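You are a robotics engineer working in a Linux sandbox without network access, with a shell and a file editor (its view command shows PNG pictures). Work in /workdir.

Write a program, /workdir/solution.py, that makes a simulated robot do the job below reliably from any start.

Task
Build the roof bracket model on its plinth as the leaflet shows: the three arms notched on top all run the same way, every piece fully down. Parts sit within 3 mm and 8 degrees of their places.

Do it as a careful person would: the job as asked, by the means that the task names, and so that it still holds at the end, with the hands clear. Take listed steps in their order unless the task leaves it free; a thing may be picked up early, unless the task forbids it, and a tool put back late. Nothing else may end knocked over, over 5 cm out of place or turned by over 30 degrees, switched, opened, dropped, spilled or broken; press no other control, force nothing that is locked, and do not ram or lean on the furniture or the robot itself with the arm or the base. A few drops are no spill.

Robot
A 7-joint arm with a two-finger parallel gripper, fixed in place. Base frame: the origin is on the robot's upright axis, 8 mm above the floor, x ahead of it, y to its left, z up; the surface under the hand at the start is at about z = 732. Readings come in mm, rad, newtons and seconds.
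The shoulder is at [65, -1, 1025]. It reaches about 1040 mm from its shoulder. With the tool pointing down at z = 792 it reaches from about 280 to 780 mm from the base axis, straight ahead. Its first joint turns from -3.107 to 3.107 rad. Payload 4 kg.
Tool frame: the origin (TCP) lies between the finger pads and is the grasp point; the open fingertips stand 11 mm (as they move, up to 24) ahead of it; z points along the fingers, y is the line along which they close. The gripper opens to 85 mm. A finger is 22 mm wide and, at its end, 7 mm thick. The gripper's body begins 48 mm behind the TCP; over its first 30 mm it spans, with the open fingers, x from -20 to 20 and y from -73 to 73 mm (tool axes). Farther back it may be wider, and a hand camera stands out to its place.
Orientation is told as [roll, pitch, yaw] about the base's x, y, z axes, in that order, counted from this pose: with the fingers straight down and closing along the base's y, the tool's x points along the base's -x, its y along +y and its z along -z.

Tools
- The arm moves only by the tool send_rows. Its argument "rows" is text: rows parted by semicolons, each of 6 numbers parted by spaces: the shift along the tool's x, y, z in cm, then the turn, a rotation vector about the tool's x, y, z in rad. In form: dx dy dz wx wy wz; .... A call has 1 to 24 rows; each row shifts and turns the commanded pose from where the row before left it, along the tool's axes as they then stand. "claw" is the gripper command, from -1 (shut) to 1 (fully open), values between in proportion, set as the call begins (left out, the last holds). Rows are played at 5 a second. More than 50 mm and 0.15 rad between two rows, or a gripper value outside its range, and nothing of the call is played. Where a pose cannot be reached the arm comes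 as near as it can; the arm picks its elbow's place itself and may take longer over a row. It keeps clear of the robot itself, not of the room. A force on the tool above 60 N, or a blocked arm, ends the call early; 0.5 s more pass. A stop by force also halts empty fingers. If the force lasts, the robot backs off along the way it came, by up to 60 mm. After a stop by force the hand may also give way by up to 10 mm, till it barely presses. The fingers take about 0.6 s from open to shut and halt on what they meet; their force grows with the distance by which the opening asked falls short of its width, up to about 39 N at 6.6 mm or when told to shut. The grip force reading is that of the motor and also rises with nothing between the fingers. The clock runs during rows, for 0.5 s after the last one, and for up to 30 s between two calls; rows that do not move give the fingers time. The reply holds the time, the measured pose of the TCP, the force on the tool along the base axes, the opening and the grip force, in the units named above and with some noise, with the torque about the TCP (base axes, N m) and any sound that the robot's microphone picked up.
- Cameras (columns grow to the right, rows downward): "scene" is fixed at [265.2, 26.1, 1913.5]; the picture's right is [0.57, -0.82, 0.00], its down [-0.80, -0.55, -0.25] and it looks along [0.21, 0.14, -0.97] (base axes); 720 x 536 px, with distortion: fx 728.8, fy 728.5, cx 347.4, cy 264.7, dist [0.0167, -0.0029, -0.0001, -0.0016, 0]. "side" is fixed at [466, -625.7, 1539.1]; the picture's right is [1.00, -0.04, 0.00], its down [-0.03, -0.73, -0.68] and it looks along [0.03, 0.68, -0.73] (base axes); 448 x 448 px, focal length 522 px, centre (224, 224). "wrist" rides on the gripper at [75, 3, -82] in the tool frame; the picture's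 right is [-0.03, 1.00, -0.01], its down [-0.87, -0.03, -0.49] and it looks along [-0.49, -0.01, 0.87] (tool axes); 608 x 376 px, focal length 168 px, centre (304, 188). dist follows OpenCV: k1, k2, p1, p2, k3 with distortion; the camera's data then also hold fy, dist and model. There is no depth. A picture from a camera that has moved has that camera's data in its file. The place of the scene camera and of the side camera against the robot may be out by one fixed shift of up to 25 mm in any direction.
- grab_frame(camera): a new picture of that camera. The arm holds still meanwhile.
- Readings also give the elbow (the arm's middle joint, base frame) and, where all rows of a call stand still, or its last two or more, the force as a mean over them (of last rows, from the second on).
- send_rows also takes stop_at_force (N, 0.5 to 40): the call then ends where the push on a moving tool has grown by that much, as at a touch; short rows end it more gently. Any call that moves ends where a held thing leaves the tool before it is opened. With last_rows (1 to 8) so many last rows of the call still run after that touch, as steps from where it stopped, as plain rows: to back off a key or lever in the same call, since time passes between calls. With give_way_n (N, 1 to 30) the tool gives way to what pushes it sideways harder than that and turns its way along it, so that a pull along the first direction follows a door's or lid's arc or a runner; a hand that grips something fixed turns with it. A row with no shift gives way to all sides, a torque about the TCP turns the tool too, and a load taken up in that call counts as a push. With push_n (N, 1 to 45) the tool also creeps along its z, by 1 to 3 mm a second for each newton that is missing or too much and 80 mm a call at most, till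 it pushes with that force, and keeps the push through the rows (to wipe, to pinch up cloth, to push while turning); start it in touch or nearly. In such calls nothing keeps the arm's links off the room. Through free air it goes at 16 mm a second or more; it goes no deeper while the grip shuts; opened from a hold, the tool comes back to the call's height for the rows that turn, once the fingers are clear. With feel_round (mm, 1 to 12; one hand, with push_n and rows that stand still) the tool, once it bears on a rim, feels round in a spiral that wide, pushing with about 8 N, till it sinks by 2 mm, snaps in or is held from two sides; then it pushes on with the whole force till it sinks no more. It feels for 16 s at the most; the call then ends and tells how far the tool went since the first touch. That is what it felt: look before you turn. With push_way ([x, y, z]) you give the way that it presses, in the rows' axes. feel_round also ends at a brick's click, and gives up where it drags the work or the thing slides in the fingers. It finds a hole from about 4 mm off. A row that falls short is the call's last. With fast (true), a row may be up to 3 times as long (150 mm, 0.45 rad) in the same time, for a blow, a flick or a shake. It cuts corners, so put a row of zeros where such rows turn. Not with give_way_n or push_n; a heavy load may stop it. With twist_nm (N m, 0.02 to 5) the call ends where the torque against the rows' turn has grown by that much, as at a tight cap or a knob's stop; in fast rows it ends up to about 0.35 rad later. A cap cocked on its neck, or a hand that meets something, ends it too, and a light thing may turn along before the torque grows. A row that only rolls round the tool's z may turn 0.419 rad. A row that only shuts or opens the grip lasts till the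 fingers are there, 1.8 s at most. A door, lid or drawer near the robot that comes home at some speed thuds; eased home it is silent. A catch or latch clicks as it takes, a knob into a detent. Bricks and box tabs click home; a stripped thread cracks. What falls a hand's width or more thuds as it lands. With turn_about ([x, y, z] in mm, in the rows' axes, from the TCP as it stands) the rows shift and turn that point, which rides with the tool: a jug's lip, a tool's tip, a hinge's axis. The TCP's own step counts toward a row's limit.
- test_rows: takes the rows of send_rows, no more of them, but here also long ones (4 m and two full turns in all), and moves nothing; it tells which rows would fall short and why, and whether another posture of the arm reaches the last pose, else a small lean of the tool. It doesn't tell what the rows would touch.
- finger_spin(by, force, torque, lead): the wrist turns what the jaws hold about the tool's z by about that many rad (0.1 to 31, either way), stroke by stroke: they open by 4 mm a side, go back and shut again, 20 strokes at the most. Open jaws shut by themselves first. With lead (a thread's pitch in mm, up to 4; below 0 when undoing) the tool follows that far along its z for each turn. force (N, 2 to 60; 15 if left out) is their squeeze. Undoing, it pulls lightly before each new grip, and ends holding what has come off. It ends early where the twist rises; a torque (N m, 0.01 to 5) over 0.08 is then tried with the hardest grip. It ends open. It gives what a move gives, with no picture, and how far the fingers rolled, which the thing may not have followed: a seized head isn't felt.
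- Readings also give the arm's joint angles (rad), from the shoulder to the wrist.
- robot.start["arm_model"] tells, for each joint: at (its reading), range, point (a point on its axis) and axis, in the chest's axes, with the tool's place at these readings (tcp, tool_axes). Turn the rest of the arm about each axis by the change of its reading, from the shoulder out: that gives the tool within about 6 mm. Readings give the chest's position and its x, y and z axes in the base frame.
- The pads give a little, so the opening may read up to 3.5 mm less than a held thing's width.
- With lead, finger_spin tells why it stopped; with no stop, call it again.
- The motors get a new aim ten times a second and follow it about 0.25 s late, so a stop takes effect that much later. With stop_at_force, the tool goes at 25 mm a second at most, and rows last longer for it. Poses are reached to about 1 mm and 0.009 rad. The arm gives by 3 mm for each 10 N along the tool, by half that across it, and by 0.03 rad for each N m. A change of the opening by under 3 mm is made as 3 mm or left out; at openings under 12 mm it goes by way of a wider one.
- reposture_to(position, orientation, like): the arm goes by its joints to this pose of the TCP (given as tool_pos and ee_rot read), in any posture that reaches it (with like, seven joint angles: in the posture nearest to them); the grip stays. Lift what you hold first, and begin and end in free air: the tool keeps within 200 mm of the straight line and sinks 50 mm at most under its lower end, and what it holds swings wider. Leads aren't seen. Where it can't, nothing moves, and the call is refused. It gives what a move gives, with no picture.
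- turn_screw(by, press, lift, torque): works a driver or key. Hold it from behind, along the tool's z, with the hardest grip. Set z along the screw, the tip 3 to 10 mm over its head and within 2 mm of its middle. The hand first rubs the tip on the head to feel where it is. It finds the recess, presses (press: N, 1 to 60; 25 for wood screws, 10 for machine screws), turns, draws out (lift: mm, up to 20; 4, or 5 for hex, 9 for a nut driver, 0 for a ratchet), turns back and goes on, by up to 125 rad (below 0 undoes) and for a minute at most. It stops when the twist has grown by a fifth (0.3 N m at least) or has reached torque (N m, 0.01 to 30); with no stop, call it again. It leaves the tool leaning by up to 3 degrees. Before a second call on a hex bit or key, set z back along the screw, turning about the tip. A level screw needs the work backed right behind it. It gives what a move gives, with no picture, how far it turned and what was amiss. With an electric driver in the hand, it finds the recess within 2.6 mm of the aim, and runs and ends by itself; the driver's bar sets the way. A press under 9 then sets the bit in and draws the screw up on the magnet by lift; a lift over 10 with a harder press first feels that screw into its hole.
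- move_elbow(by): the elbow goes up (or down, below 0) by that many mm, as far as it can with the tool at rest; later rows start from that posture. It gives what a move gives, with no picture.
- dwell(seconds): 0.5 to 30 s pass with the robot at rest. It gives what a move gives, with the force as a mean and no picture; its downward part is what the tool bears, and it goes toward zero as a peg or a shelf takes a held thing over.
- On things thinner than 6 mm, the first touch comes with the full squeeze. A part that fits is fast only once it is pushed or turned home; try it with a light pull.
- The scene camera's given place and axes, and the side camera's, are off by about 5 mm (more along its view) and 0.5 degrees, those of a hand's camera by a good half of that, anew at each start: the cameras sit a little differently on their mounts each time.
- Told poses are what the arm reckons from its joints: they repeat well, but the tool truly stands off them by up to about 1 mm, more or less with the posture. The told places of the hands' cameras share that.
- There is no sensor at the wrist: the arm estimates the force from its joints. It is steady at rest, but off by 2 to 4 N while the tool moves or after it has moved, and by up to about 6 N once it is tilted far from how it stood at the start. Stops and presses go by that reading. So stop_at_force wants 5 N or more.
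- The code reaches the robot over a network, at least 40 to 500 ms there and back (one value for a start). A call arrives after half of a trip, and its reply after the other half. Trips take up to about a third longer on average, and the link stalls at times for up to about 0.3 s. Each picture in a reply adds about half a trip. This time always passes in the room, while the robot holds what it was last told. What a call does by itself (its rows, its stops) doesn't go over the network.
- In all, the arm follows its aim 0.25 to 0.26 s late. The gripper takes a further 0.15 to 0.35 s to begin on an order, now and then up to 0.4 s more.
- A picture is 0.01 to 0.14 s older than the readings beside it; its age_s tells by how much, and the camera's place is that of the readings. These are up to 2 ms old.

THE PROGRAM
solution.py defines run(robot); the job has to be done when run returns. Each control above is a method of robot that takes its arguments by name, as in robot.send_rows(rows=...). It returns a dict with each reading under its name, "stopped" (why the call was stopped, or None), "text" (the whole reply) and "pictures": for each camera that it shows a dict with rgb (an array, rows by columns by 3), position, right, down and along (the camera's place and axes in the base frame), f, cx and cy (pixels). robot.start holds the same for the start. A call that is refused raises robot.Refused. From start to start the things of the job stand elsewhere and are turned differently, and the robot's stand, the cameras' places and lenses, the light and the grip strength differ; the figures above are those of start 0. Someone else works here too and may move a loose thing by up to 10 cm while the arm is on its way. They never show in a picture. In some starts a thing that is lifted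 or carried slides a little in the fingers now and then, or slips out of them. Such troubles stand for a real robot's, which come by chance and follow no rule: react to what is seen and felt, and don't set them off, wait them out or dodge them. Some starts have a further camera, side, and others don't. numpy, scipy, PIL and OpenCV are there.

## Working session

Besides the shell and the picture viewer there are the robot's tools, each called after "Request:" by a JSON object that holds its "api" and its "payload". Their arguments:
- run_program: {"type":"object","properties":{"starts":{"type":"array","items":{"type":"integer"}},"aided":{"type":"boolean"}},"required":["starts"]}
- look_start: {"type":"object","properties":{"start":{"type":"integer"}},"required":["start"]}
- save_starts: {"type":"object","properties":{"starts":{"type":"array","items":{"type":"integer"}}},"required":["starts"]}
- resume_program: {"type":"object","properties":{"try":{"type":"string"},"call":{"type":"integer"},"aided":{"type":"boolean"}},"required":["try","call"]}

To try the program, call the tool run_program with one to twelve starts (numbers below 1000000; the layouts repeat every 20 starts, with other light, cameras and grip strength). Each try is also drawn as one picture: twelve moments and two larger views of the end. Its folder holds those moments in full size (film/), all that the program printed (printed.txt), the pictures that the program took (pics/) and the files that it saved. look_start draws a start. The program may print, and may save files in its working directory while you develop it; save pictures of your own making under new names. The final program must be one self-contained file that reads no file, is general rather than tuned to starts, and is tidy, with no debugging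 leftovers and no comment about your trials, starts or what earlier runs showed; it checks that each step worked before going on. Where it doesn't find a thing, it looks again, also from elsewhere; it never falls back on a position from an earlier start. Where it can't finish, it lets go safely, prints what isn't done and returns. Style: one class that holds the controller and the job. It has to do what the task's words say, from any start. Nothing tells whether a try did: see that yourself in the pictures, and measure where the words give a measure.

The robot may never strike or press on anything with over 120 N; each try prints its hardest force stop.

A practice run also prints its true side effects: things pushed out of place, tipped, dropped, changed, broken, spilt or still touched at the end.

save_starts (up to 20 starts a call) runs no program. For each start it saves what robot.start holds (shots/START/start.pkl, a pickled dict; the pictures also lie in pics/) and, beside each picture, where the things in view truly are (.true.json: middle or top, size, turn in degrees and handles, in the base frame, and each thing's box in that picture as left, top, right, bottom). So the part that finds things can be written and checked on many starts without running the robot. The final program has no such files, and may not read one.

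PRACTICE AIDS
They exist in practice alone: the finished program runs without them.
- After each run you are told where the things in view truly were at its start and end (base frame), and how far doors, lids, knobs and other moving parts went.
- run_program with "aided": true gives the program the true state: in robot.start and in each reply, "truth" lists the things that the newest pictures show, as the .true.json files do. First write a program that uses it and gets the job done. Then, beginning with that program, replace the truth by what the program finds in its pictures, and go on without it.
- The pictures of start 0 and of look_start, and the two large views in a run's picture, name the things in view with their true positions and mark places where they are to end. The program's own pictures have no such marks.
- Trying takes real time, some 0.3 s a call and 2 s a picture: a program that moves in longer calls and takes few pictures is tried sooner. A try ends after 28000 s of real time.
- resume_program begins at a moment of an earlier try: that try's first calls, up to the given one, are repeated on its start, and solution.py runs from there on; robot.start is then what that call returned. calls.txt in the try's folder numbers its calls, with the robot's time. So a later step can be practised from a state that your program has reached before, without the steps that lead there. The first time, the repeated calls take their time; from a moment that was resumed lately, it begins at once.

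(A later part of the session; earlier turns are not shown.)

```bash
cd /workdir && cat p1.py
```

```text
"""Builds the roof bracket model on its plinth.

The hand camera finds every piece by fitting a model of its shape to the edges in
the pictures. Each piece is measured on the table, in the fingers and against
what it is to rest on, is lowered by touch, and is checked before the next one.
Lengths are in mm, angles in rad; a pose is a 4 x 4 matrix in the base frame.
"""
from functools import lru_cache
from itertools import product
from types import SimpleNamespace as Record

import cv2
import numpy as np
from numpy.linalg import inv, norm
from scipy.spatial import ConvexHull
from scipy.spatial.transform import Rotation

PI = np.pi
UP = np.array([0.0, 0.0, 1.0])
TABLE_GUESS = 735.0
FULL_OPEN = 85.0

# The kit at scale 1. A piece's origin is the middle of its underside; x runs along
# an arm and along a block's slot.
RED, ORANGE, GREEN, BLUE, STONE = 1, 2, 3, 4, 5
COLOUR = {"plinth": STONE, "column": RED, "cap": ORANGE, "block": ORANGE,
          "lower short": BLUE, "upper short": BLUE, "lower long": GREEN,
          "upper long": GREEN, "lower beam": RED, "upper beam": RED}
HALF_LENGTH = {"short": 62.0, "long": 94.0, "beam": 124.0}
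PEG_AT = {"short": 48.0, "long": 80.0}
SEAT = {"plinth": 32.0, "column": 55.0, "cap": 20.0, "block": 13.0,
        "short": 28.0, "long": 28.0}

# The leaflet's sheet, its lean, and its drawings as shares of its width and height.
SHEET = np.array([420.0, 297.0])
SHEET_LEAN = 0.58
DRAWINGS = [(u, v) for u in (.12, .31, .5, .69, .88) for v in (.44, .72)] + [
    (.12, .15), (.405, .15), (.79, .15)]
BLANKS = [(u, v) for u in (.215, .405, .595, .785) for v in (.4, .68)] + [
    (u, v) for u in (.26, .55, .65, .93) for v in (.08, .18)]


# ---------------------------------------------------------------- poses

def pose(shift=(0, 0, 0), turn=(0, 0, 0)):
    matrix = np.eye(4)
    matrix[:3, :3] = cv2.Rodrigues(np.array(turn, float))[0]
    matrix[:3, 3] = shift
    return matrix


def spin(angle):
    return pose(turn=(0, 0, angle))


def apply(matrix, points):
    return np.asarray(points) @ matrix[:3, :3].T + matrix[:3, 3]


def offset(start, end):
    """The shift and the turn, along the base axes, from one pose to another."""
    turn = Rotation.from_matrix(end[:3, :3] @ start[:3, :3].T).as_rotvec()
    return np.r_[end[:3, 3] - start[:3, 3], turn]


def moved(matrix, shift=(0, 0, 0), turn=(0, 0, 0)):
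    """The pose shifted along the base axes and turned about its own origin."""
    result = pose(turn=turn) @ matrix
    result[:3, 3] = matrix[:3, 3] + shift
    return result


def wrap(angle, period=2 * PI):
    return (angle + period / 2) % period - period / 2


def yaw_of(matrix):
    return np.arctan2(matrix[1, 0], matrix[0, 0])


def tilt_of(matrix):
    return np.arccos(np.clip(matrix[2, 2], -1, 1))


def heading(angle):
    return np.array([np.cos(angle), np.sin(angle), 0.0])


def apart(a, b):
    """The level distance between two poses."""
    return norm(a[:2, 3] - b[:2, 3])


# ---------------------------------------------------------------- shapes

def family(kind):
    return kind.split()[-1]


def is_bar(kind):
    return family(kind) in HALF_LENGTH


def symmetry(kind):
    """The smallest turn about its upright axis that leaves a piece looking the same."""
    return PI if kind == "block" or is_bar(kind) else PI / 2


def box(xs, ys, zs):
    return np.array(list(product(xs, ys, zs)), float)


def squares(*levels):
    return np.vstack([box((-half, half), (-half, half), [z]) for half, z in levels])


def rings(*levels, sides=32, x=0):
    return np.array([radius * heading(2 * PI * i / sides) + (x, 0, z)
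                     for radius, z in levels for i in range(sides)])


def solids_of(kind):
    """A piece as convex solids, each given by its corners."""
    if kind == "plinth":
        return [squares((70, 0), (70, 22.7)), rings((34.1, 22.7), (34.1, 31.8)),
                squares((6.9, 31.8), (6.9, 40.7), (5.5, 42.2))]
    if kind == "column":
        return [rings((22, 0), (22, 42), (21, 48), (19.5, 54.9)),
                squares((7, 54.9), (7, 63.7), (5.5, 65))]
    if kind == "cap":
        return [squares((20, 0), (22.3, 6.5)), squares((22.3, 6.5), (27, 13), (27, 19.9))] + [
            box((10.7 * a, 26.8 * a), (10.7 * b, 26.8 * b), (19.9, 31.7))
            for a, b in product((-1, 1), repeat=2)]
    if kind == "block":
        return [squares((11.5, 0), (12.7, 4.5)), squares((12.7, 4.5), (16, 8.5), (16, 13))] + [
            box((-15.7, 15.7), (10.7 * a, 15.8 * a), (13, 21.5)) for a in (-1, 1)]
    half, sides, top = HALF_LENGTH[family(kind)], (-9.85, 9.85), 27.7
    curve = [(0, 17), (2.5, 10.5), (8, 4.8), (16, 1.7), (26, 0)]
    if family(kind) == "beam":
        curve = [(0, 10), (10, 0)]
    outline = [(10.9, 0), (10.9, top), (half, top)] + [(half - x, z) for x, z in curve]
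    solids = [np.array([(a * x, y, z) for x, z in outline for y in sides]) for a in (-1, 1)]
    solids.append(box((-10.9, 10.9), sides, (0, 13.5) if "lower" in kind else (14.3, top)))
    if family(kind) in PEG_AT:
        solids += [rings((3, top), (3, 33.8), (1.7, 35), sides=12, x=a * PEG_AT[family(kind)])
                   for a in (-1, 1)]
    return solids


def faces_of(solid):
    return np.unique(ConvexHull(solid).equations.round(6), axis=0)


def edge_samples(solid):
    """Rows of point, step along the edge, and the normals of the two faces that meet there."""
    hull, rows = ConvexHull(solid), []
    for face, corner in product(range(len(hull.simplices)), range(3)):
        other = hull.neighbors[face, corner]
        first, second = hull.equations[face, :3], hull.equations[other, :3]
        if other > face and first @ second < 0.9999:
            a, b = solid[np.delete(hull.simplices[face], corner)]
            count = max(1, round(norm(b - a) / 1.5))
            step = (b - a) / count
            rows += [(a + (i + 0.5) * step, step, first, second) for i in range(count)]
    return np.array(rows)


def box_skin(low, high, spacing):
    """Points that cover the surface of a box."""
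    grid = box(*(np.linspace(a, b, int((b - a) / spacing) + 2) for a, b in zip(low, high)))
    return grid[(np.isclose(grid, low) | np.isclose(grid, high)).any(1)]


@lru_cache(maxsize=64)
def shape_of(kind, scale):
    """A piece's solids, bounds and edges, without the seams where its solids join."""
    solids = [solid * scale for solid in solids_of(kind)]
    faces = [faces_of(solid) for solid in solids]
    edges = []
    for own, solid in zip(faces, solids):
        rows = edge_samples(solid)
        out = rows[:, 2] + rows[:, 3]
        out /= norm(out, axis=1, keepdims=True)
        side = np.cross(rows[:, 1] / norm(rows[:, 1], axis=1, keepdims=True), out)
        free = np.ones(len(rows), bool)
        for angle, other in product(np.linspace(-2, 2, 6), faces):
            if other is not own:
                probe = rows[:, 0] + 0.3 * (np.cos(angle) * out + np.sin(angle) * side)
                free &= (probe @ other[:, :3].T + other[:, 3]).max(1) > 0
        edges.append(np.concatenate([rows, out[:, None]], axis=1)[free])
    corners = np.vstack(solids)
    low, high = corners.min(0), corners.max(0)
    return Record(solids=solids, faces=faces, edges=np.vstack(edges), corners=corners,
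                  low=low, high=high, middle=(low + high) / 2, radius=norm(high - low) / 2,
                  skin=box_skin(low, high, 7))


def resting_turns(kind):
    """The ways in which a piece can lie on the table, upright first."""
    if kind == "plinth":
        return [(0, 0, 0)]
    rolls = {"column": [PI / 2], "cap": [1.08, PI / 2, PI], "block": [1.08, PI / 2, PI],
             "short": [PI / 2], "long": [PI / 2], "beam": [PI / 2, PI]}[family(kind)]
    pitches = [1.08, PI / 2] if kind == "block" else []
    return [(0, 0, 0)] + [(a, 0, 0) for a in rolls] + [(0, a, 0) for a in pitches]


def resting_pose(shape, turn, yaw, spot):
    """The pose of a piece that lies so turned with its middle over a spot of the table."""
    matrix = spin(yaw) @ pose(turn=turn)
    middle, lowest = apply(matrix, shape.middle), apply(matrix, shape.corners)[:, 2].min()
    return moved(matrix, spot - np.r_[middle[:2], lowest])


def tip_ahead(width):
    """How far the fingertips stand ahead of the TCP at an opening."""
    return np.sqrt(57.15 ** 2 - (width / 2 - 4.9) ** 2) - 32.4


def hand_boxes(width, margin=0.0):
    """The hand as (low, high) corners in the tool frame; all but the fingers get the margin."""
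    tip, half = tip_ahead(width), width / 2
    fingers = [((-11, half, tip - 8), (11, half + 8.5, tip)),
               ((-11, half, tip - 40), (11, half + 15, tip - 8))]
    links = [((-20, half - 3, -78), (20, min(half + 38, 73), tip - 42))]
    body = [((-38, -66, -100), (38, 66, -50)), ((-42, -42, -350), (42, 42, -100)),
            ((-85, -52, -205), (0, 52, -150)), ((45, -27, -120), (104, 27, -68))]
    grow = np.array([[-margin], [margin]])
    side = np.concatenate([fingers, links + grow])
    return np.concatenate([side, np.sort(side * (1, -1, 1), axis=1), body + grow])


@lru_cache(maxsize=32)
def hand_faces(width):
    """The parts of the hand that can hide things from its camera."""
    return [faces_of(box(*zip(low - 1, high + 1))) for low, high in hand_boxes(width)[:7]]


def box_distance(points, low, high):
    return norm(np.maximum(np.maximum(low - points, points - high), 0), axis=1).min(initial=99)


def sheet_points(shares):
    """Points of the leaflet, from the middle of its foot; x leads away from the reader."""
    across, up = ((np.array(shares) - (0.5, 0)) * SHEET).T
    return np.c_[up * np.sin(SHEET_LEAN), -across, up * np.cos(SHEET_LEAN)]


# ---------------------------------------------------------------- pictures

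def project(view, points):
    local = apply(inv(view.camera), points)
    return view.focal * local[..., :2] / np.maximum(local[..., 2:], 5) + view.centre


def onto_level(view, pixels, height):
    """Where the rays of pixels meet a level plane."""
    flat = (np.asarray(pixels) - view.centre) / view.focal
    rays = flat @ view.camera[:3, :2].T + view.camera[:3, 2]
    eye = view.camera[:3, 3]
    return eye + rays * (height - eye[2]) / np.minimum(rays[..., 2:], -0.05)


def in_picture(view, pixels, border=3):
    return ((pixels > border) & (pixels < np.array(view.rgb.shape[1::-1]) - 1 - border)).all(-1)


def sample(image, pixels, method=cv2.INTER_LINEAR):
    """The image's values at a two-dimensional array of pixels; zero outside."""
    return cv2.remap(image, np.clip(pixels, -9, 9999).astype(np.float32), None, method)


def shadowed(solids_faces, points, eye):
    """Which points one of the convex solids hides from the eye."""
    hidden = np.zeros(len(points), bool)
    for faces in solids_faces:
        near, far = points @ faces[:, :3].T + faces[:, 3], faces[:, :3] @ eye + faces[:, 3]
        cut = near / (near - far + 1e-12)
        enter = np.where(near > 0, np.where(far < 0, cut, 2), 0).max(1)
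        leave = np.where((near <= 0) & (far > 0), cut, 1).min(1)
        hidden |= enter < leave
    return hidden


def fill(size, outlines):
    mask = np.zeros(size, np.uint8)
    for outline in outlines:
        corners = np.round(np.clip(outline, -5000, 5000) * 8).astype(np.int32)
        cv2.fillConvexPoly(mask, cv2.convexHull(corners), 1, shift=3)
    return mask


def silhouette(view, solids, where, grow=0):
    mask = fill(view.rgb.shape[:2], [project(view, apply(where, solid)) for solid in solids])
    return cv2.dilate(mask, np.ones((2 * grow + 1,) * 2, np.uint8)) > 0


def hand_mask(view):
    rows, columns = view.rgb.shape[:2]
    grid = np.stack(np.meshgrid(np.arange(1.5, columns, 4), np.arange(1.5, rows, 4)), -1)
    flat = (grid.reshape(-1, 2) - view.centre) / view.focal
    mount = inv(view.tool) @ view.camera
    far = apply(mount, 300 * np.c_[flat, np.ones(len(flat))])
    mask = shadowed(hand_faces(round(view.width)), far, mount[:3, 3]).reshape(grid.shape[:2])
    return cv2.resize(mask.astype(np.float32), (columns, rows)) > 0.3


def colour_labels(view, table_colour):
    """Each pixel's kit colour or 0, judged against the table so that a cast drops out."""
    image = cv2.GaussianBlur(view.rgb.astype(np.float32), (0, 0), 0.8) / table_colour
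    red, green, blue = np.moveaxis(image, 2, 0)
    bright = image.max(2)
    warm, yellow = red - (green + blue) / 2, 0.866 * (green - blue)
    hue, strength = np.degrees(np.arctan2(yellow, warm)), np.hypot(warm, yellow) / (bright + 0.05)
    bluish = (hue > -165) & (hue < -85)
    return np.select([(strength > 0.25) & (hue > -65) & (hue < 22),
                      (strength > 0.22) & (hue >= 22) & (hue < 70),
                      (strength > 0.22) & ((hue > 110) | (hue < -165)),
                      (strength > 0.36) & bluish,
                      (strength > 0.06) & bluish & (bright < 0.95)],
                     [RED, ORANGE, GREEN, BLUE, STONE])


def match_outline(view, evidence, shape, guesses, reach):
    """Slides each guessed pose over the table to where it covers the most evidence."""
    cell, eye = max(1.0, shape.radius / 45), view.camera[:3, 3]
    middle = apply(guesses[0], shape.middle)
    half, slack = int(1.5 * shape.radius / cell), int(reach / cell)
    steps = np.arange(-half - slack, half + slack + 1) * cell
    level = middle + np.stack(np.meshgrid(steps, steps, [0]), -1)[:, :, 0]
    ground = sample(evidence, project(view, level))
    results = []
    for guess in guesses:
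        rays = [apply(guess, solid) - eye for solid in shape.solids]
        flat = [eye + ray * (middle[2] - eye[2]) / ray[:, 2:] - middle for ray in rays]
        template = fill((2 * half + 1,) * 2, [points[:, :2] / cell + half for points in flat])
        scores = cv2.matchTemplate(ground, template.astype(np.float32), cv2.TM_CCORR)
        _, score, _, spot = cv2.minMaxLoc(scores)
        shift = np.r_[(np.array(spot) - slack) * cell, 0]
        results.append((score * (cell / (eye[2] - middle[2])) ** 2, moved(guess, shift)))
    return results


def find_edges(view, shape, where, blockers, reach):
    """Pairs the visible edges of a piece with the picture's edges within reach (pixels).

    Gives the points, their misses in pixels, the slopes of those misses per mm of
    shift, a weight for each and how well the picture bears each out (0 to 1).
    """
    eye = view.camera[:3, 3]
    points, steps, first, second, out = shape.edges.transpose(1, 0, 2)
    sight = apply(inv(where), eye) - points
    facing = ((sight * first).sum(1) > 0).astype(int) + ((sight * second).sum(1) > 0)
    keep = np.flatnonzero((facing == 1) | ((facing == 2) & ((first * second).sum(1) < 0.6)))
    keep = keep[in_picture(view, project(view, apply(where, points[keep])), reach + 3)]
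    hand = (hand_faces(round(view.width)), view.tool)
    for faces, place in [(shape.faces, where), hand] + blockers:
        back = inv(place)
        lifted = apply(back @ where, points[keep] + 0.1 * out[keep])
        keep = keep[~shadowed(faces, lifted, apply(back, eye))]
    if len(keep) < 8:
        return None
    spots = apply(where, points[keep])
    pixels = project(view, spots)
    along = project(view, apply(where, points[keep] + steps[keep])) - pixels
    length = norm(along, axis=1) + 1e-9
    along /= length[:, None]
    across = along[:, ::-1] * (1, -1)

    taps = np.arange(-reach - 1, reach + 1.1, 0.5)
    lines = pixels[:, None] + taps[:, None] * across[:, None]
    profile = sum(sample(view.contrast, lines + side * along[:, None], cv2.INTER_CUBIC)
                  for side in (-0.8, 0, 0.8)) / 3
    change = norm(profile[:, 2:] - profile[:, :-2], axis=2)
    before, here, after, taps = change[:, :-2], change[:, 1:-1], change[:, 2:], taps[2:-2]
    peaks = here * ((here >= before) & (here > after))
    best = np.arange(len(keep)), (peaks * np.exp(-(taps / reach) ** 2)).argmax(1)
    fine = (before - after)[best] / np.minimum((before - 2 * here + after)[best], -1e-6)
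    miss = taps[best[1]] + 0.25 * np.clip(fine, -1, 1)
    clear = np.clip(peaks[best] / 6, 0, 1) ** 2

    local = apply(inv(view.camera), spots)
    slopes = np.c_[across, -(across * local[:, :2]).sum(1) / local[:, 2]]
    slopes = (slopes * view.focal / local[:, 2:]) @ view.camera[:3, :3].T
    share = np.minimum(length / 2, 1) * np.where(facing[keep] == 1, 1, 0.4)
    return Record(spots=spots, miss=miss, slopes=slopes, weight=share * clear, share=share,
                  support=clear * np.exp(-(miss / 0.9) ** 2))


def robust_step(slopes, miss, weight, spread, drift, reach):
    """A least-squares step that ignores outliers and holds drift to about spread."""
    slopes, step = slopes * spread, np.zeros(len(spread))
    for _ in range(6):
        trust = weight / (1 + ((miss - slopes @ step) / (0.35 * reach)) ** 2) ** 2
        step = np.linalg.solve((slopes.T * trust) @ slopes + np.eye(len(spread)),
                               (slopes.T * trust) @ miss - drift / spread)
    return step * spread


def fit_pose(sights, shape, guess, spread, reaches=(4, 3, 2, 1.5, 1.5), axes=np.eye(3)):
    """Refines a pose on (view, blockers) pairs.

    spread tells how far it may shift and turn along the given axes. The result holds
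    the share of the edges that the pictures bear out, and a score to compare guesses.
    """
    centre, frame = pose(shape.middle), np.kron(np.eye(2), axes)
    start = now = guess @ centre
    for reach in reaches:
        found = [find_edges(view, shape, now @ inv(centre), blockers, reach)
                 for view, blockers in sights]
        found = [edges for edges in found if edges]
        if not found:
            return Record(pose=guess, support=0.0, score=0.0, seen=0.0)
        edges = Record(**{name: np.concatenate([vars(each)[name] for each in found])
                          for name in vars(found[0])})
        slopes = np.c_[edges.slopes, np.cross(edges.spots - now[:3, 3], edges.slopes)]
        step = frame @ robust_step(slopes @ frame, edges.miss, edges.weight, np.array(spread),
                                   offset(start, now) @ frame, reach)
        now = moved(now, step[:3], step[3:])
    seen, borne = edges.share.sum(), edges.share @ edges.support
    return Record(pose=now @ inv(centre), support=borne / seen, score=borne - 0.4 * seen,
                  seen=seen)
```

```bash
cd /workdir && head -c 29000 p2.py
```

```text
# ---------------------------------------------------------------- the job

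class Builder:
    """Holds the arm's controller, what is known of the table, and the building steps."""

    TOOL_ZERO = np.diag([-1.0, 1, -1, 1])
    TOOL_DOWN = np.diag([1.0, -1, -1, 1])
    WRIST_REACH = (258.0, 716.0)
    SURVEY_HEIGHT = 300.0
    CLOSE_RANGE = 235.0

    def __init__(self, robot):
        self.robot = robot
        start = robot.start
        model = start["arm_model"]
        joints = np.array(model["point"] + [model["tcp"]]) + start["chest position"]
        self.shoulder = np.r_[joints[0, :2], joints[1, 2]]
        self.links = norm(np.diff(joints[[1, 3, 5, 7]], axis=0), axis=1)
        self.held = None
        self.note(start)
        self.aim = self.tool
        self.mount = None
        self.camera_fix = np.eye(4)
        self.table, self.scale, self.table_colour = TABLE_GUESS, 1.0, None
        self.plinth = self.leaflet = self.table_outline = None
        self.loose, self.places = [], []

    def shape(self, kind):
        return shape_of(kind, round(self.scale, 4))

    def middle(self, piece):
        return apply(piece.pose, self.shape(piece.kind).middle)

    def model(self):
        """The plinth and the pieces that stand on it."""
        return [piece for piece in [self.plinth] + [place.piece for place in self.places] if piece]

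    # ------------------------------------------------------------ moving

    def note(self, reply):
        self.tool = pose(reply["tool_pos"], Rotation.from_euler("xyz", reply["ee_rot"]).as_rotvec())
        self.tool = self.tool @ self.TOOL_ZERO
        self.width, self.joints = reply["grip_width"], np.array(reply["joint angles"])
        self.force = np.array(reply["wrist_force"])
        if self.held and self.width < self.held.width / 3:
            kind, self.held, self.aim = self.held.kind, None, self.tool
            raise RuntimeError(f"the {kind} slipped out of the fingers")

    def move(self, *goals, step=45.0, rest=0, **options):
        """Moves straight through the poses. False if the robot stopped on the way."""
        rows, now = [], self.aim
        for goal in goals:
            change = offset(now, goal)
            count = int(max(norm(change[:3]) / step, norm(change[3:]) / 0.14)) + 1
            for _ in range(count):
                rows.append(np.r_[change[:3] @ now[:3, :3] / 10, change[3:] @ now[:3, :3]] / count)
                now = moved(now, change[:3] / count, change[3:] / count)
        rows += [np.zeros(6)] * rest
        for first in range(0, len(rows), 24):
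            text = ";".join(" ".join(f"{x:.5f}" for x in row) for row in rows[first:first + 24])
            reply = self.robot.send_rows(rows=text, **options)
            self.note(reply)
            self.aim = self.tool
            if reply["stopped"]:
                return False
            if "out of reach" in reply["text"]:
                raise RuntimeError("the arm fell short of a pose")
        self.aim = now
        return True

    def set_opening(self, width):
        self.move(self.aim, claw=float(np.clip(2 * width / FULL_OPEN - 1, -1, 1)))

    def posture(self, tool):
        """Joint angles, elbow and wrist for a pose with the elbow up; None near a limit."""
        upper, fore, hand = self.links
        wrist = apply(tool, (0, 0, -hand))
        line = wrist - self.shoulder
        if not self.WRIST_REACH[0] - 3 < norm(line) < self.WRIST_REACH[1] + 3:
            return None
        bearing = np.arctan2(line[1], line[0])
        bend = np.arccos((line @ line - upper ** 2 - fore ** 2) / (2 * upper * fore))
        lean = np.arccos(line[2] / norm(line)) - np.arctan2(fore * np.sin(bend),
                                                            upper + fore * np.cos(bend))
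        rest = pose(turn=(0, -lean - bend, 0)) @ spin(-bearing) @ tool
        twist, nod = np.arctan2(rest[1, 2], rest[0, 2]), tilt_of(rest)
        roll = wrap(PI - np.arctan2(rest[2, 1], -rest[2, 0]))
        if abs(twist) > 1.5 or not 0.12 < nod < 1.95 or abs(roll) > 2.7:
            return None
        elbow = self.shoulder + upper * (np.sin(lean) * heading(bearing) + np.cos(lean) * UP)
        return Record(joints=[bearing, lean, 0.0, bend, -twist, nod, roll], elbow=elbow,
                      wrist=wrist, strain=(roll / 2.7) ** 4 + twist ** 2 / 3)

    def to_polar(self, tool):
        """Bearing, radius, height, roll and two leans of a pose, as seen from the shoulder."""
        line = tool[:3, 3] - self.shoulder
        bearing = np.arctan2(line[1], line[0])
        local = spin(-bearing) @ tool @ self.TOOL_DOWN
        axis = np.cross(UP, local[:3, 2])
        lean = axis * tilt_of(local) / max(norm(axis), 1e-9)
        roll = yaw_of(pose(turn=-lean) @ local)
        return np.array([bearing, norm(line[:2]), tool[2, 3], roll, lean[0], lean[1]])

    def from_polar(self, bearing, radius, height, roll, *lean):
        spot = np.r_[self.shoulder[:2], height] + radius * heading(bearing)
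        return (pose(spot, bearing * UP) @ pose(turn=(*lean, 0) if lean else (0, 0, 0))
                @ spin(roll) @ self.TOOL_DOWN)

    def into_reach(self, tool):
        """The pose, drawn in or pushed out level so that the wrist can be there."""
        line = apply(tool, (0, 0, -self.links[2])) - self.shoulder
        limits = np.sqrt(np.maximum(np.square(self.WRIST_REACH) - line[2] ** 2, 240 ** 2))
        level = norm(line[:2])
        return moved(tool, np.r_[line[:2], 0] * (np.clip(level, *limits) / level - 1))

    def obstacles(self, pieces):
        """Points on the given pieces and on the leaflet."""
        clouds = [apply(piece.pose, self.shape(piece.kind).skin) for piece in pieces]
        if self.leaflet is not None:
            shares = list(product(np.linspace(-0.03, 1.03, 36), np.linspace(0, 1.04, 26)))
            clouds.append(apply(self.leaflet, sheet_points(shares)))
        return np.vstack(clouds + [np.zeros((1, 3))])

    def surroundings(self, but=None):
        return self.obstacles([piece for piece in self.model() + self.loose if piece is not but])

    def clearance(self, tool, width, points, held=None):
        """Room between the arm and the points or the table; below 0 if it can't be there."""
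        arm = self.posture(tool)
        if arm is None:
            return -1.0
        forearm = arm.elbow - arm.wrist
        high = points[points[:, 2] > arm.wrist[2] - 100] - arm.wrist
        nearest = np.clip(high @ forearm / (forearm @ forearm), 0, 1)[:, None] * forearm
        room = norm(high - nearest, axis=1).min(initial=200) - 55
        bodies = [(tool, hand_boxes(width, margin=5))]
        if held:
            shape = self.shape(held.kind)
            bodies.append((tool @ held.grip, [(shape.low, shape.high)]))
        for frame, boxes in bodies:
            local = apply(inv(frame), points)
            local = local[(abs(local[:, 0]) < 165) & (abs(local[:, 1]) < 110)]
            for low, top in boxes:
                lowest = frame[2, 3] + np.minimum(low * frame[2, :3], top * frame[2, :3]).sum()
                room = min(room, lowest - self.table, box_distance(local, low, top))
        return room

    def route(self, start, goal, width, held, points):
        """The lowest way round the base that keeps clear of the points, or None."""
        first, last = self.to_polar(start), self.to_polar(goal)
        ends = [self.clearance(self.into_reach(end), width, points, held) for end in (start, goal)]
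        enough, best, most = min(15, *[end for end in ends if end > 0]) - 1, None, 0
        for height in np.arange(min(first[2], last[2]), self.table + 400, 30):
            corners = [first, first.copy(), last.copy(), last]
            for corner in corners[1:3]:
                corner[2] = max(corner[2], height)
            way = []
            for a, b in zip(corners, corners[1:]):
                change = b - a
                length = norm(change[:3] * (max(a[1], b[1]), 1, 1))
                turn = abs(change[0] + change[3]) + norm(change[4:])
                count = int(np.ceil(max(length / 40, turn / 0.13)))
                way += [self.into_reach(self.from_polar(*(a + change * (i + 1) / count)))
                        for i in range(count)]
            room = 99
            for tool in way[:-1]:
                room = min(room, self.clearance(tool, width, points, held))
                if room <= most:
                    break
            if room > most:
                best, most = way[:-1] + [goal], room
                if most >= enough:
                    break
        return best

    def travel(self, goal):
        way = self.route(self.aim, goal, self.width, self.held, self.surroundings())
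        if way is None:
            raise RuntimeError("there is no clear way for the hand")
        if not self.move(*way, rest=1):
            raise RuntimeError("the hand was stopped on its way")
        if abs(self.joints[2]) > 0.3 and not self.held:
            self.raise_elbow()
            self.move(goal, rest=1)

    def raise_elbow(self):
        try:
            self.note(self.robot.move_elbow(by=150))
        except self.robot.Refused:
            return
        self.aim = self.tool

    # ------------------------------------------------------------ looking

    def look(self):
        picture = self.robot.grab_frame(camera="wrist")["pictures"]["wrist"]
        axes = Rotation.from_matrix(np.c_[picture["right"], picture["down"], picture["along"]])
        told = pose(picture["position"], axes.as_rotvec())
        if self.mount is None:
            self.mount = inv(self.tool) @ told
        image = picture["rgb"].astype(np.float32)
        contrast = cv2.GaussianBlur(image - 0.6 * image.mean(2, keepdims=True), (0, 0), 0.6)
        return Record(rgb=picture["rgb"], contrast=contrast, focal=picture["f"],
                      centre=np.array([picture["cx"], picture["cy"]]) - 0.5, told=told,
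                      camera=told @ self.camera_fix, tool=told @ inv(self.mount), width=self.width)

    def blockers(self, view, but=None):
        """The solids of the model and of the held piece, which may hide edges."""
        pairs = [(piece.kind, piece.pose) for piece in self.model() if piece is not but]
        if self.held and self.held is not but:
            pairs.append((self.held.kind, view.tool @ self.held.grip))
        return [(self.shape(kind).faces, where) for kind, where in pairs]

    def sweep(self, radius, side):
        """Pictures from high up along an arc over the work, taken as they are asked for."""
        scene = self.robot.start["pictures"]["scene"]
        drop = (self.table - scene["position"][2]) / scene["along"][2]
        line = scene["position"] + drop * scene["along"] - self.shoulder
        bearings = np.arctan2(line[1], line[0]) + np.linspace(-1, 1, 5)
        if self.to_polar(self.aim)[0] > bearings[2]:
            bearings = bearings[::-1]
        height = self.table + self.SURVEY_HEIGHT
        if self.plinth is None:
            self.move(moved(self.aim, max(0, height - self.aim[2, 3]) * UP))
        self.set_opening(14)
        for bearing in bearings:
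            self.travel(self.from_polar(bearing, radius, height, side * PI / 2))
            yield self.look()

    def measure_table_colour(self, view):
        steps = np.linspace(-150, 150, 30)
        below = np.stack(np.meshgrid(steps, steps, [0]), -1)[:, :, 0]
        pixels = sample(view.rgb, project(view, below + np.r_[view.tool[:2, 3], self.table]))
        pixels = pixels.reshape(-1, 3).astype(np.float32)
        order = np.argsort(pixels.sum(1))
        self.table_colour = np.median(pixels[order[len(order) // 2:]], axis=0)

    def patches(self, view, mask, least, most):
        """The middles of a mask's patches that lie near the table and have such an area."""
        count, labels, stats, _ = cv2.connectedComponentsWithStats(mask.astype(np.uint8))
        eye, found = view.camera[:3, 3], []
        for index in range(1, count):
            if stats[index, cv2.CC_STAT_AREA] < 30:
                continue
            spots = onto_level(view, np.argwhere(labels == index)[:, ::-1], self.table + 18)
            depth, height = (spots - eye) @ view.camera[:3, 2], eye[2] - self.table - 18
            areas = depth ** 3 / (height * view.focal ** 2)
            spot = np.average(spots, axis=0, weights=areas)
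            if (least < areas.sum() < most and norm(spot[:2] - eye[:2]) < 1.3 * height
                    and norm(spot[:2] - self.shoulder[:2]) < 1000):
                found.append((areas.sum(), np.r_[spot[:2], self.table]))
        return [spot for _, spot in sorted(found, key=lambda pair: -pair[0])]

    def find_plinth(self, views, scales):
        """The best fit of the plinth in any of the views, with its scale and view, or None."""
        fits = []
        for view in views:
            labels, hand = colour_labels(view, self.table_colour), hand_mask(view)
            stone = ((labels == STONE) | (labels == BLUE)) & ~hand
            stone = cv2.blur(stone.astype(np.float32), (3, 3)) > 0.4
            core = cv2.blur(stone.astype(np.float32), (21, 21)) > 0.8
            evidence = np.where(hand, 0, 2.0 * stone - 1).astype(np.float32)
            for spot, scale in product(self.patches(view, core, 3000, 32000), scales):
                shape = shape_of("plinth", scale)
                guesses = [pose(spot, yaw * UP) for yaw in np.arange(0, PI / 2, 0.08)]
                matches = match_outline(view, evidence, shape, guesses, 35)
                guess = max(matches, key=lambda match: match[0])[1]
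                fit = fit_pose([(view, [])], shape, guess, (8, 8, 4, 1e-4, 1e-4, 0.1))
                if fit.support > 0.4 and fit.seen > 60:
                    fits.append(Record(**vars(fit), scale=scale, view=view))
        return max(fits, key=lambda fit: fit.score, default=None)

    def find_leaflet(self, views):
        """Places the leaflet where its drawings show as ink and its blanks as paper."""
        inks = []
        for view in views:
            grey = cv2.GaussianBlur(view.rgb.min(2).astype(np.float32), (0, 0), 1)
            paper = cv2.morphologyEx(grey, cv2.MORPH_CLOSE, np.ones((41, 41)))
            ink = np.clip(4 * (paper - grey) / (paper + 20) - 0.4, 0, 1) * ~hand_mask(view)
            inks.append(cv2.GaussianBlur(ink, (0, 0), 4))
        marks = sheet_points(DRAWINGS + BLANKS)

        def best_of(spots, yaws):
            results = []
            for yaw in yaws:
                points = spots[:, None] + apply(spin(yaw), marks)
                ink = np.sqrt(0.05 + sum(sample(image, project(view, points))
                                         for view, image in zip(views, inks)))
                scores = ink[:, :len(DRAWINGS)].mean(1) - ink[:, len(DRAWINGS):].mean(1)
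                results.append((scores.max(), yaw, spots[scores.argmax()]))
            return max(results, key=lambda result: result[0])

        bearing = self.to_polar(self.plinth.pose @ self.TOOL_DOWN)[0]
        behind = pose(np.r_[self.plinth.pose[:2, 3], self.table], bearing * UP)
        area = apply(behind, box(np.arange(0, 480, 12), np.arange(-380, 380, 12), [0]))
        _, yaw, spot = best_of(area, bearing + np.arange(-0.9, 0.9, 0.06))
        near = box(np.arange(-14, 15, 2), np.arange(-14, 15, 2), [0])
        score, yaw, spot = best_of(spot + near, yaw + np.arange(-0.07, 0.075, 0.01))
        self.leaflet_score = score
        return pose(spot, yaw * UP) if score > 0.15 else None

    def calibrate(self, views, reaches):
        """Fits the plinth's place and size and the camera's seat on the hand to all views."""
        spread = np.array([20, 20, 15, 0.2, 0.06, 3, 3, 3, 0.005, 0.005, 0.005])
        for reach in reaches:
            rows, origin = [], self.plinth.pose[:3, 3]
            for view in views:
                edges = find_edges(view, self.shape("plinth"), self.plinth.pose, [], reach)
                if edges:
                    arms, slopes = edges.spots - origin, edges.slopes @ view.camera[:3, :3]
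                    rows.append(np.c_[edges.slopes, np.cross(arms, edges.slopes)[:, 2],
                                      (arms * edges.slopes).sum(1), -slopes,
                                      np.cross(slopes, apply(inv(view.camera), edges.spots)),
                                      edges.miss, edges.weight])
            rows = np.vstack(rows)
            drift = np.r_[np.zeros(5), offset(np.eye(4), self.camera_fix)]
            step = robust_step(rows[:, :11], rows[:, 11], rows[:, 12], spread, drift, reach)
            self.plinth.pose = moved(self.plinth.pose, step[:3], step[3] * UP)
            self.scale *= 1 + step[4]
            self.camera_fix = self.camera_fix @ pose(step[5:8], step[8:])
            for view in views:
                view.camera = view.told @ self.camera_fix
        self.table = self.plinth.pose[2, 3]

    def recognise(self, view, labels, hidden, colour, spot):
        """The piece of that colour, lying on any face, that explains the picture near a spot."""
        evidence = np.select([hidden, labels == colour, (labels > 0) & (labels < STONE)],
                             [0, 1, -0.3], -1).astype(np.float32)
        distance = norm(spot - view.camera[:3, 3])
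        guesses = []
        for kind in [kind for kind in COLOUR if COLOUR[kind] == colour]:
            shape = self.shape(kind)
            for turn in resting_turns(kind):
                period = symmetry(kind) if norm(turn) in (0, PI) else 2 * PI
                count = int(period / min(0.27, 8 / shape.radius)) + 1
                poses = [resting_pose(shape, turn, period * i / count, spot) for i in range(count)]
                matches = match_outline(view, evidence, shape, poses, 10 + shape.radius / 2)
                covers = np.array([cover for cover, _ in matches])
                peaks = (covers >= np.roll(covers, 1)) & (covers >= np.roll(covers, -1))
                peaks |= kind == "column" and not any(turn)
                guesses += [Record(kind=kind, cover=covers[i], pose=matches[i][1], tipped=any(turn))
                            for i in np.flatnonzero(peaks)]
        most = max(guess.cover for guess in guesses)
        guesses = [guess for guess in guesses
                   if guess.cover > (0.85 if guess.tipped else 0.7) * most > 0]
        guesses.sort(key=lambda guess: (guess.tipped, -guess.cover))
        sights, best = [(view, self.blockers(view))], None
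        for guess in guesses[:24]:
            fit = fit_pose(sights, self.shape(guess.kind), guess.pose,
                           (5, 5, 0.3, 0.002, 0.002, 0.3), (3, 2, 1.5, 1.5))
            merit = fit.score / fit.seen + 0.5 * guess.cover / most - 0.06 * guess.tipped
            if fit.support > 0.45 and (best is None or merit > best.merit):
                best = Record(kind=guess.kind, pose=fit.pose, merit=merit, range=distance,
                              view=view, support=fit.support)
        return best

    def showing(self, view, labels, hidden, piece):
        """The share of a piece that is in view, and the share of that which has its colour."""
        shape = self.shape(piece.kind)
        pixels = project(view, apply(piece.pose, shape.middle + 0.9 * (shape.skin - shape.middle)))
        share = sample((~hidden).astype(np.float32), pixels[None]).mean()
        region = silhouette(view, shape.solids, piece.pose) & ~hidden
        return share, (labels[region] == COLOUR[piece.kind]).sum() / max(region.sum(), 1)

    def update_table(self, view):
        """Brings the list of loose pieces up to date with a picture."""
        labels, hidden = colour_labels(view, self.table_colour), hand_mask(view)
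        for piece in self.model():
            if self.showing(view, labels, hidden, piece)[0] > 0:
                hidden |= silhouette(view, self.shape(piece.kind).solids, piece.pose, 2)
        for shares in DRAWINGS:
            corners = sheet_points(shares + box((-0.1, 0.1), (-0.12, 0.17), [0])[:, :2])
            if apply(inv(view.camera) @ self.leaflet, corners)[:, 2].min() > 10:
                hidden |= silhouette(view, [corners], self.leaflet)
        unexplained = np.where(hidden, 0, labels)

        def keep(piece):
            self.loose.append(piece)
            unexplained[silhouette(view, self.shape(piece.kind).solids, piece.pose, 3)] = 0

        known, self.loose = self.loose, []
        for piece in known:
            share, coloured = self.showing(view, labels, hidden, piece)
            spot = np.r_[self.middle(piece)[:2], self.table]
            line = spot - view.camera[:3, 3]
            if share < 0.02:
                self.loose.append(piece)
            elif share < 0.5 or norm(line[:2]) > -1.3 * line[2]:
                keep(piece)
            elif coloured > 0.4:
                if norm(line) < max(self.CLOSE_RANGE, 0.9 * piece.range):
                    fresh = self.recognise(view, labels, hidden, COLOUR[piece.kind], spot)
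                    if fresh and (share > 0.85 or family(fresh.kind) == family(piece.kind)):
                        piece = fresh
                keep(piece)
        for colour in (RED, GREEN, BLUE, ORANGE):
            tried = []
            while spots := [spot for spot in self.patches(view, unexplained == colour, 350, 22000)
                            if all(norm(spot - other) > 3 for other in tried)]:
                tried.append(spots[0])
                piece = self.recognise(view, unexplained, hidden, colour, spots[0])
                if piece:
                    share, coloured = self.showing(view, labels, hidden, piece)
                    alone = all(norm(self.middle(piece) - self.middle(other)) > 18
                                for other in self.loose)
                    if share > 0.8 and coloured > 0.55 and alone:
                        keep(piece)

    def look_at(self, spot, distance=170.0, unlike=()):
        """Takes a picture of a spot from a clear pose, turned away from the given poses."""
        points, options = self.surroundings(), []
        bearing, _, _, roll_now, _, _ = self.to_polar(moved(self.aim, spot - self.aim[:3, 3]))
        for extra, lean, roll in product((0, 50, 110), (0, -0.3, -0.55, 0.3),
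                                         np.linspace(-2.4, 2.4, 9)):
            tool = self.from_polar(bearing, 0, 0, roll, 0, lean)
            sight = apply(tool @ self.mount, (0, -0.15 * (distance + extra), distance + extra))
            tool = moved(tool, spot - sight)
            alike = sum(max(0, 1.2 - norm(offset(tool, other)[3:])) for other in unlike)
            options.append((extra / 25 + 4 * abs(lean) + abs(roll - roll_now) / 3 + 4 * alike, tool))
        for _, tool in sorted(options, key=lambda option: option[0]):
            if self.clearance(tool, self.width, points) > 12:
                self.travel(tool)
                return self.look()
        raise RuntimeError("the camera can't get a view of a piece")

    def survey(self):
        """Finds the plinth, the leaflet and the pieces, and calibrates the hand camera."""
        views = []
        for radius, side in ((530, 1), (600, -1), (430, 1)):
            views += self.sweep(radius, side)
            self.measure_table_colour(views[2])
            found = self.find_plinth(views, (0.9, 0.95, 1.0, 1.05, 1.1))
            if found:
                self.plinth, self.scale = Record(kind="plinth", pose=found.pose), found.scale
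                self.calibrate([found.view], (3, 2))
                self.calibrate(views, (9, 7, 5, 3, 2))
                self.leaflet = self.find_leaflet(views)
                if self.leaflet is not None:
                    break
        else:
            raise RuntimeError("the plinth and the leaflet were not both found")
        self.set_opening(FULL_OPEN)
        close, centre = [], self.plinth.pose[:3, 3]
        bearing, points = self.to_polar(self.plinth.pose @ self.TOOL_DOWN)[0], self.surroundings()
        for roll, height, aside, *lean in ((2.3, 170, 60, 0, 0), (1.5, 115, 0, 0.3, 0),
                                           (0.8, 105, -40, 0, 0), (0, 115, 0, -0.3, 0),
                                           (-0.8, 105, 40, 0, 0), (-1.5, 115, 0, 0.3, 0),
                                           (-2.3, 170, -60, 0, 0)):
            tool = self.from_polar(bearing, 0, 0, roll, *lean)
            tool = self.into_reach(moved(tool, centre - apply(tool, (15, aside, height))))
            if self.clearance(tool, FULL_OPEN, points) > 25:
                self.travel(tool)
                close.append(self.look())
        self.calibrate(views + close, (9, 7, 5, 3, 2, 1.5, 1.5))
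        for view in views + close:
            self.update_table(view)
        corners = self.obstacles(self.model() + self.loose)
        corners = corners[corners[:, 2] < self.table + 10, :2]
        self.table_outline = ConvexHull(corners).equations

    # ------------------------------------------------------------ picking

    def grips(self, piece, to_build):
        """Ways to grip a piece where it lies, easiest first.

        Grips to build with keep the fingers off the slot or crossing that takes the piece.
        """
        kind, holds = piece.kind, []
        if is_bar(kind):
            span = HALF_LENGTH[family(kind)] - 25
            spots = (-26, 26) if to_build else np.linspace(-span, span, 7)
            holds = [(1, 20, (x, 0, 23 if to_build else 14), abs(x) / 100) for x in spots]
        elif kind == "column":
            holds = [(axis, 44, (0, 0, 30), 0) for axis in (0, 1)]
        elif kind == "cap":
            holds = [(axis, 54, np.roll((0, x), 1 - axis).tolist() + [15], 0)
                     for axis in (0, 1) for x in (-5, 5)]
        elif kind == "block":
            holds = [(1, 32, (0, 0, 14), 0)]
            holds += [] if to_build else [(0, 32, (0, y, 12), 1) for y in (-5, 5)]
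        pitches = np.arange(-3, 4) * 0.14 if to_build else np.arange(-9, 10) * PI / 28
        rolls = (0,) if to_build else np.arange(-4, 5) * 0.1
        options = []
        for (axis, width, spot, cost), way in product(holds, (0, PI)):
            closing, width = piece.pose[:3, axis], width * self.scale
            if abs(closing[2]) > 0.3:
                continue
            yaw = np.arctan2(closing[1], closing[0]) + PI / 2 + way
            above = pose(apply(piece.pose, np.array(spot) * self.scale), yaw * UP) @ self.TOOL_DOWN
            for pitch, roll in product(pitches, rolls):
                depth = 8 - 8 * min(abs(pitch), 0.5) - (width / 2 + 10) * abs(roll)
                tool = (above @ pose(turn=(0, pitch, 0)) @ pose(turn=(roll, 0, 0))
                        @ pose((0, 0, depth - tip_ahead(width))))
                arm = self.posture(tool)
                if arm:
                    options.append(Record(tool=tool, width=width, grip=inv(tool) @ piece.pose,
                                          cost=cost + 5 * abs(pitch) + 15 * abs(roll) + arm.strain,
                                          kind=kind))
        return sorted(options, key=lambda option: option.cost)

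    def free_grips(self, grips, points):
        """Those of the grips that the hand has room for, each with the opening to come with."""
        for grip in grips:
            for spare in (18, 8):
                grip.opening = grip.width + spare
                if all(self.clearance(grip.tool @ pose((0, 0, -back)), width, points) > 2
                       for back, width in ((0, grip.opening), (0, grip.width), (30, grip.opening))):
                    yield grip
                    break

    def seat_for(self, grip, places, points):
        """The place and the pose on it that suit a piece so gripped best, or None."""
        options = []
        for place, turn in product(places, np.arange(0, 6, symmetry(grip.kind))):
            tool = self.plinth.pose @ place.pose @ spin(turn) @ inv(grip.grip)
            if all(self.clearance(moved(tool, rise * UP), grip.width + 8, points) > 0.5
                   for rise in (0, 45)):
                options.append((self.posture(tool).strain, place, turn))
        return min(options, key=lambda option: option[0])[1:] if options else None

    def building_grip(self, piece, places, around, on_model):
        """A grip that takes an upright piece straight to one of the places, or None."""
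        if tilt_of(piece.pose) > 0.2:
            return None
        return next((grip for grip in self.free_grips(self.grips(piece, True), around)
                     if self.seat_for(grip, places, on_model)), None)

    def hover(self, grip):
        return self.into_reach(grip.tool @ pose((-12, 0, -65)))

    def pick(self, piece, grip):
        """Looks at the piece once more from above it and lifts it. False if it lay otherwise."""
        self.set_opening(grip.opening)
        self.travel(self.hover(grip))
        view = self.look()
        self.update_table(view)
        twins = [(other, other.pose @ spin(turn)) for other i
```

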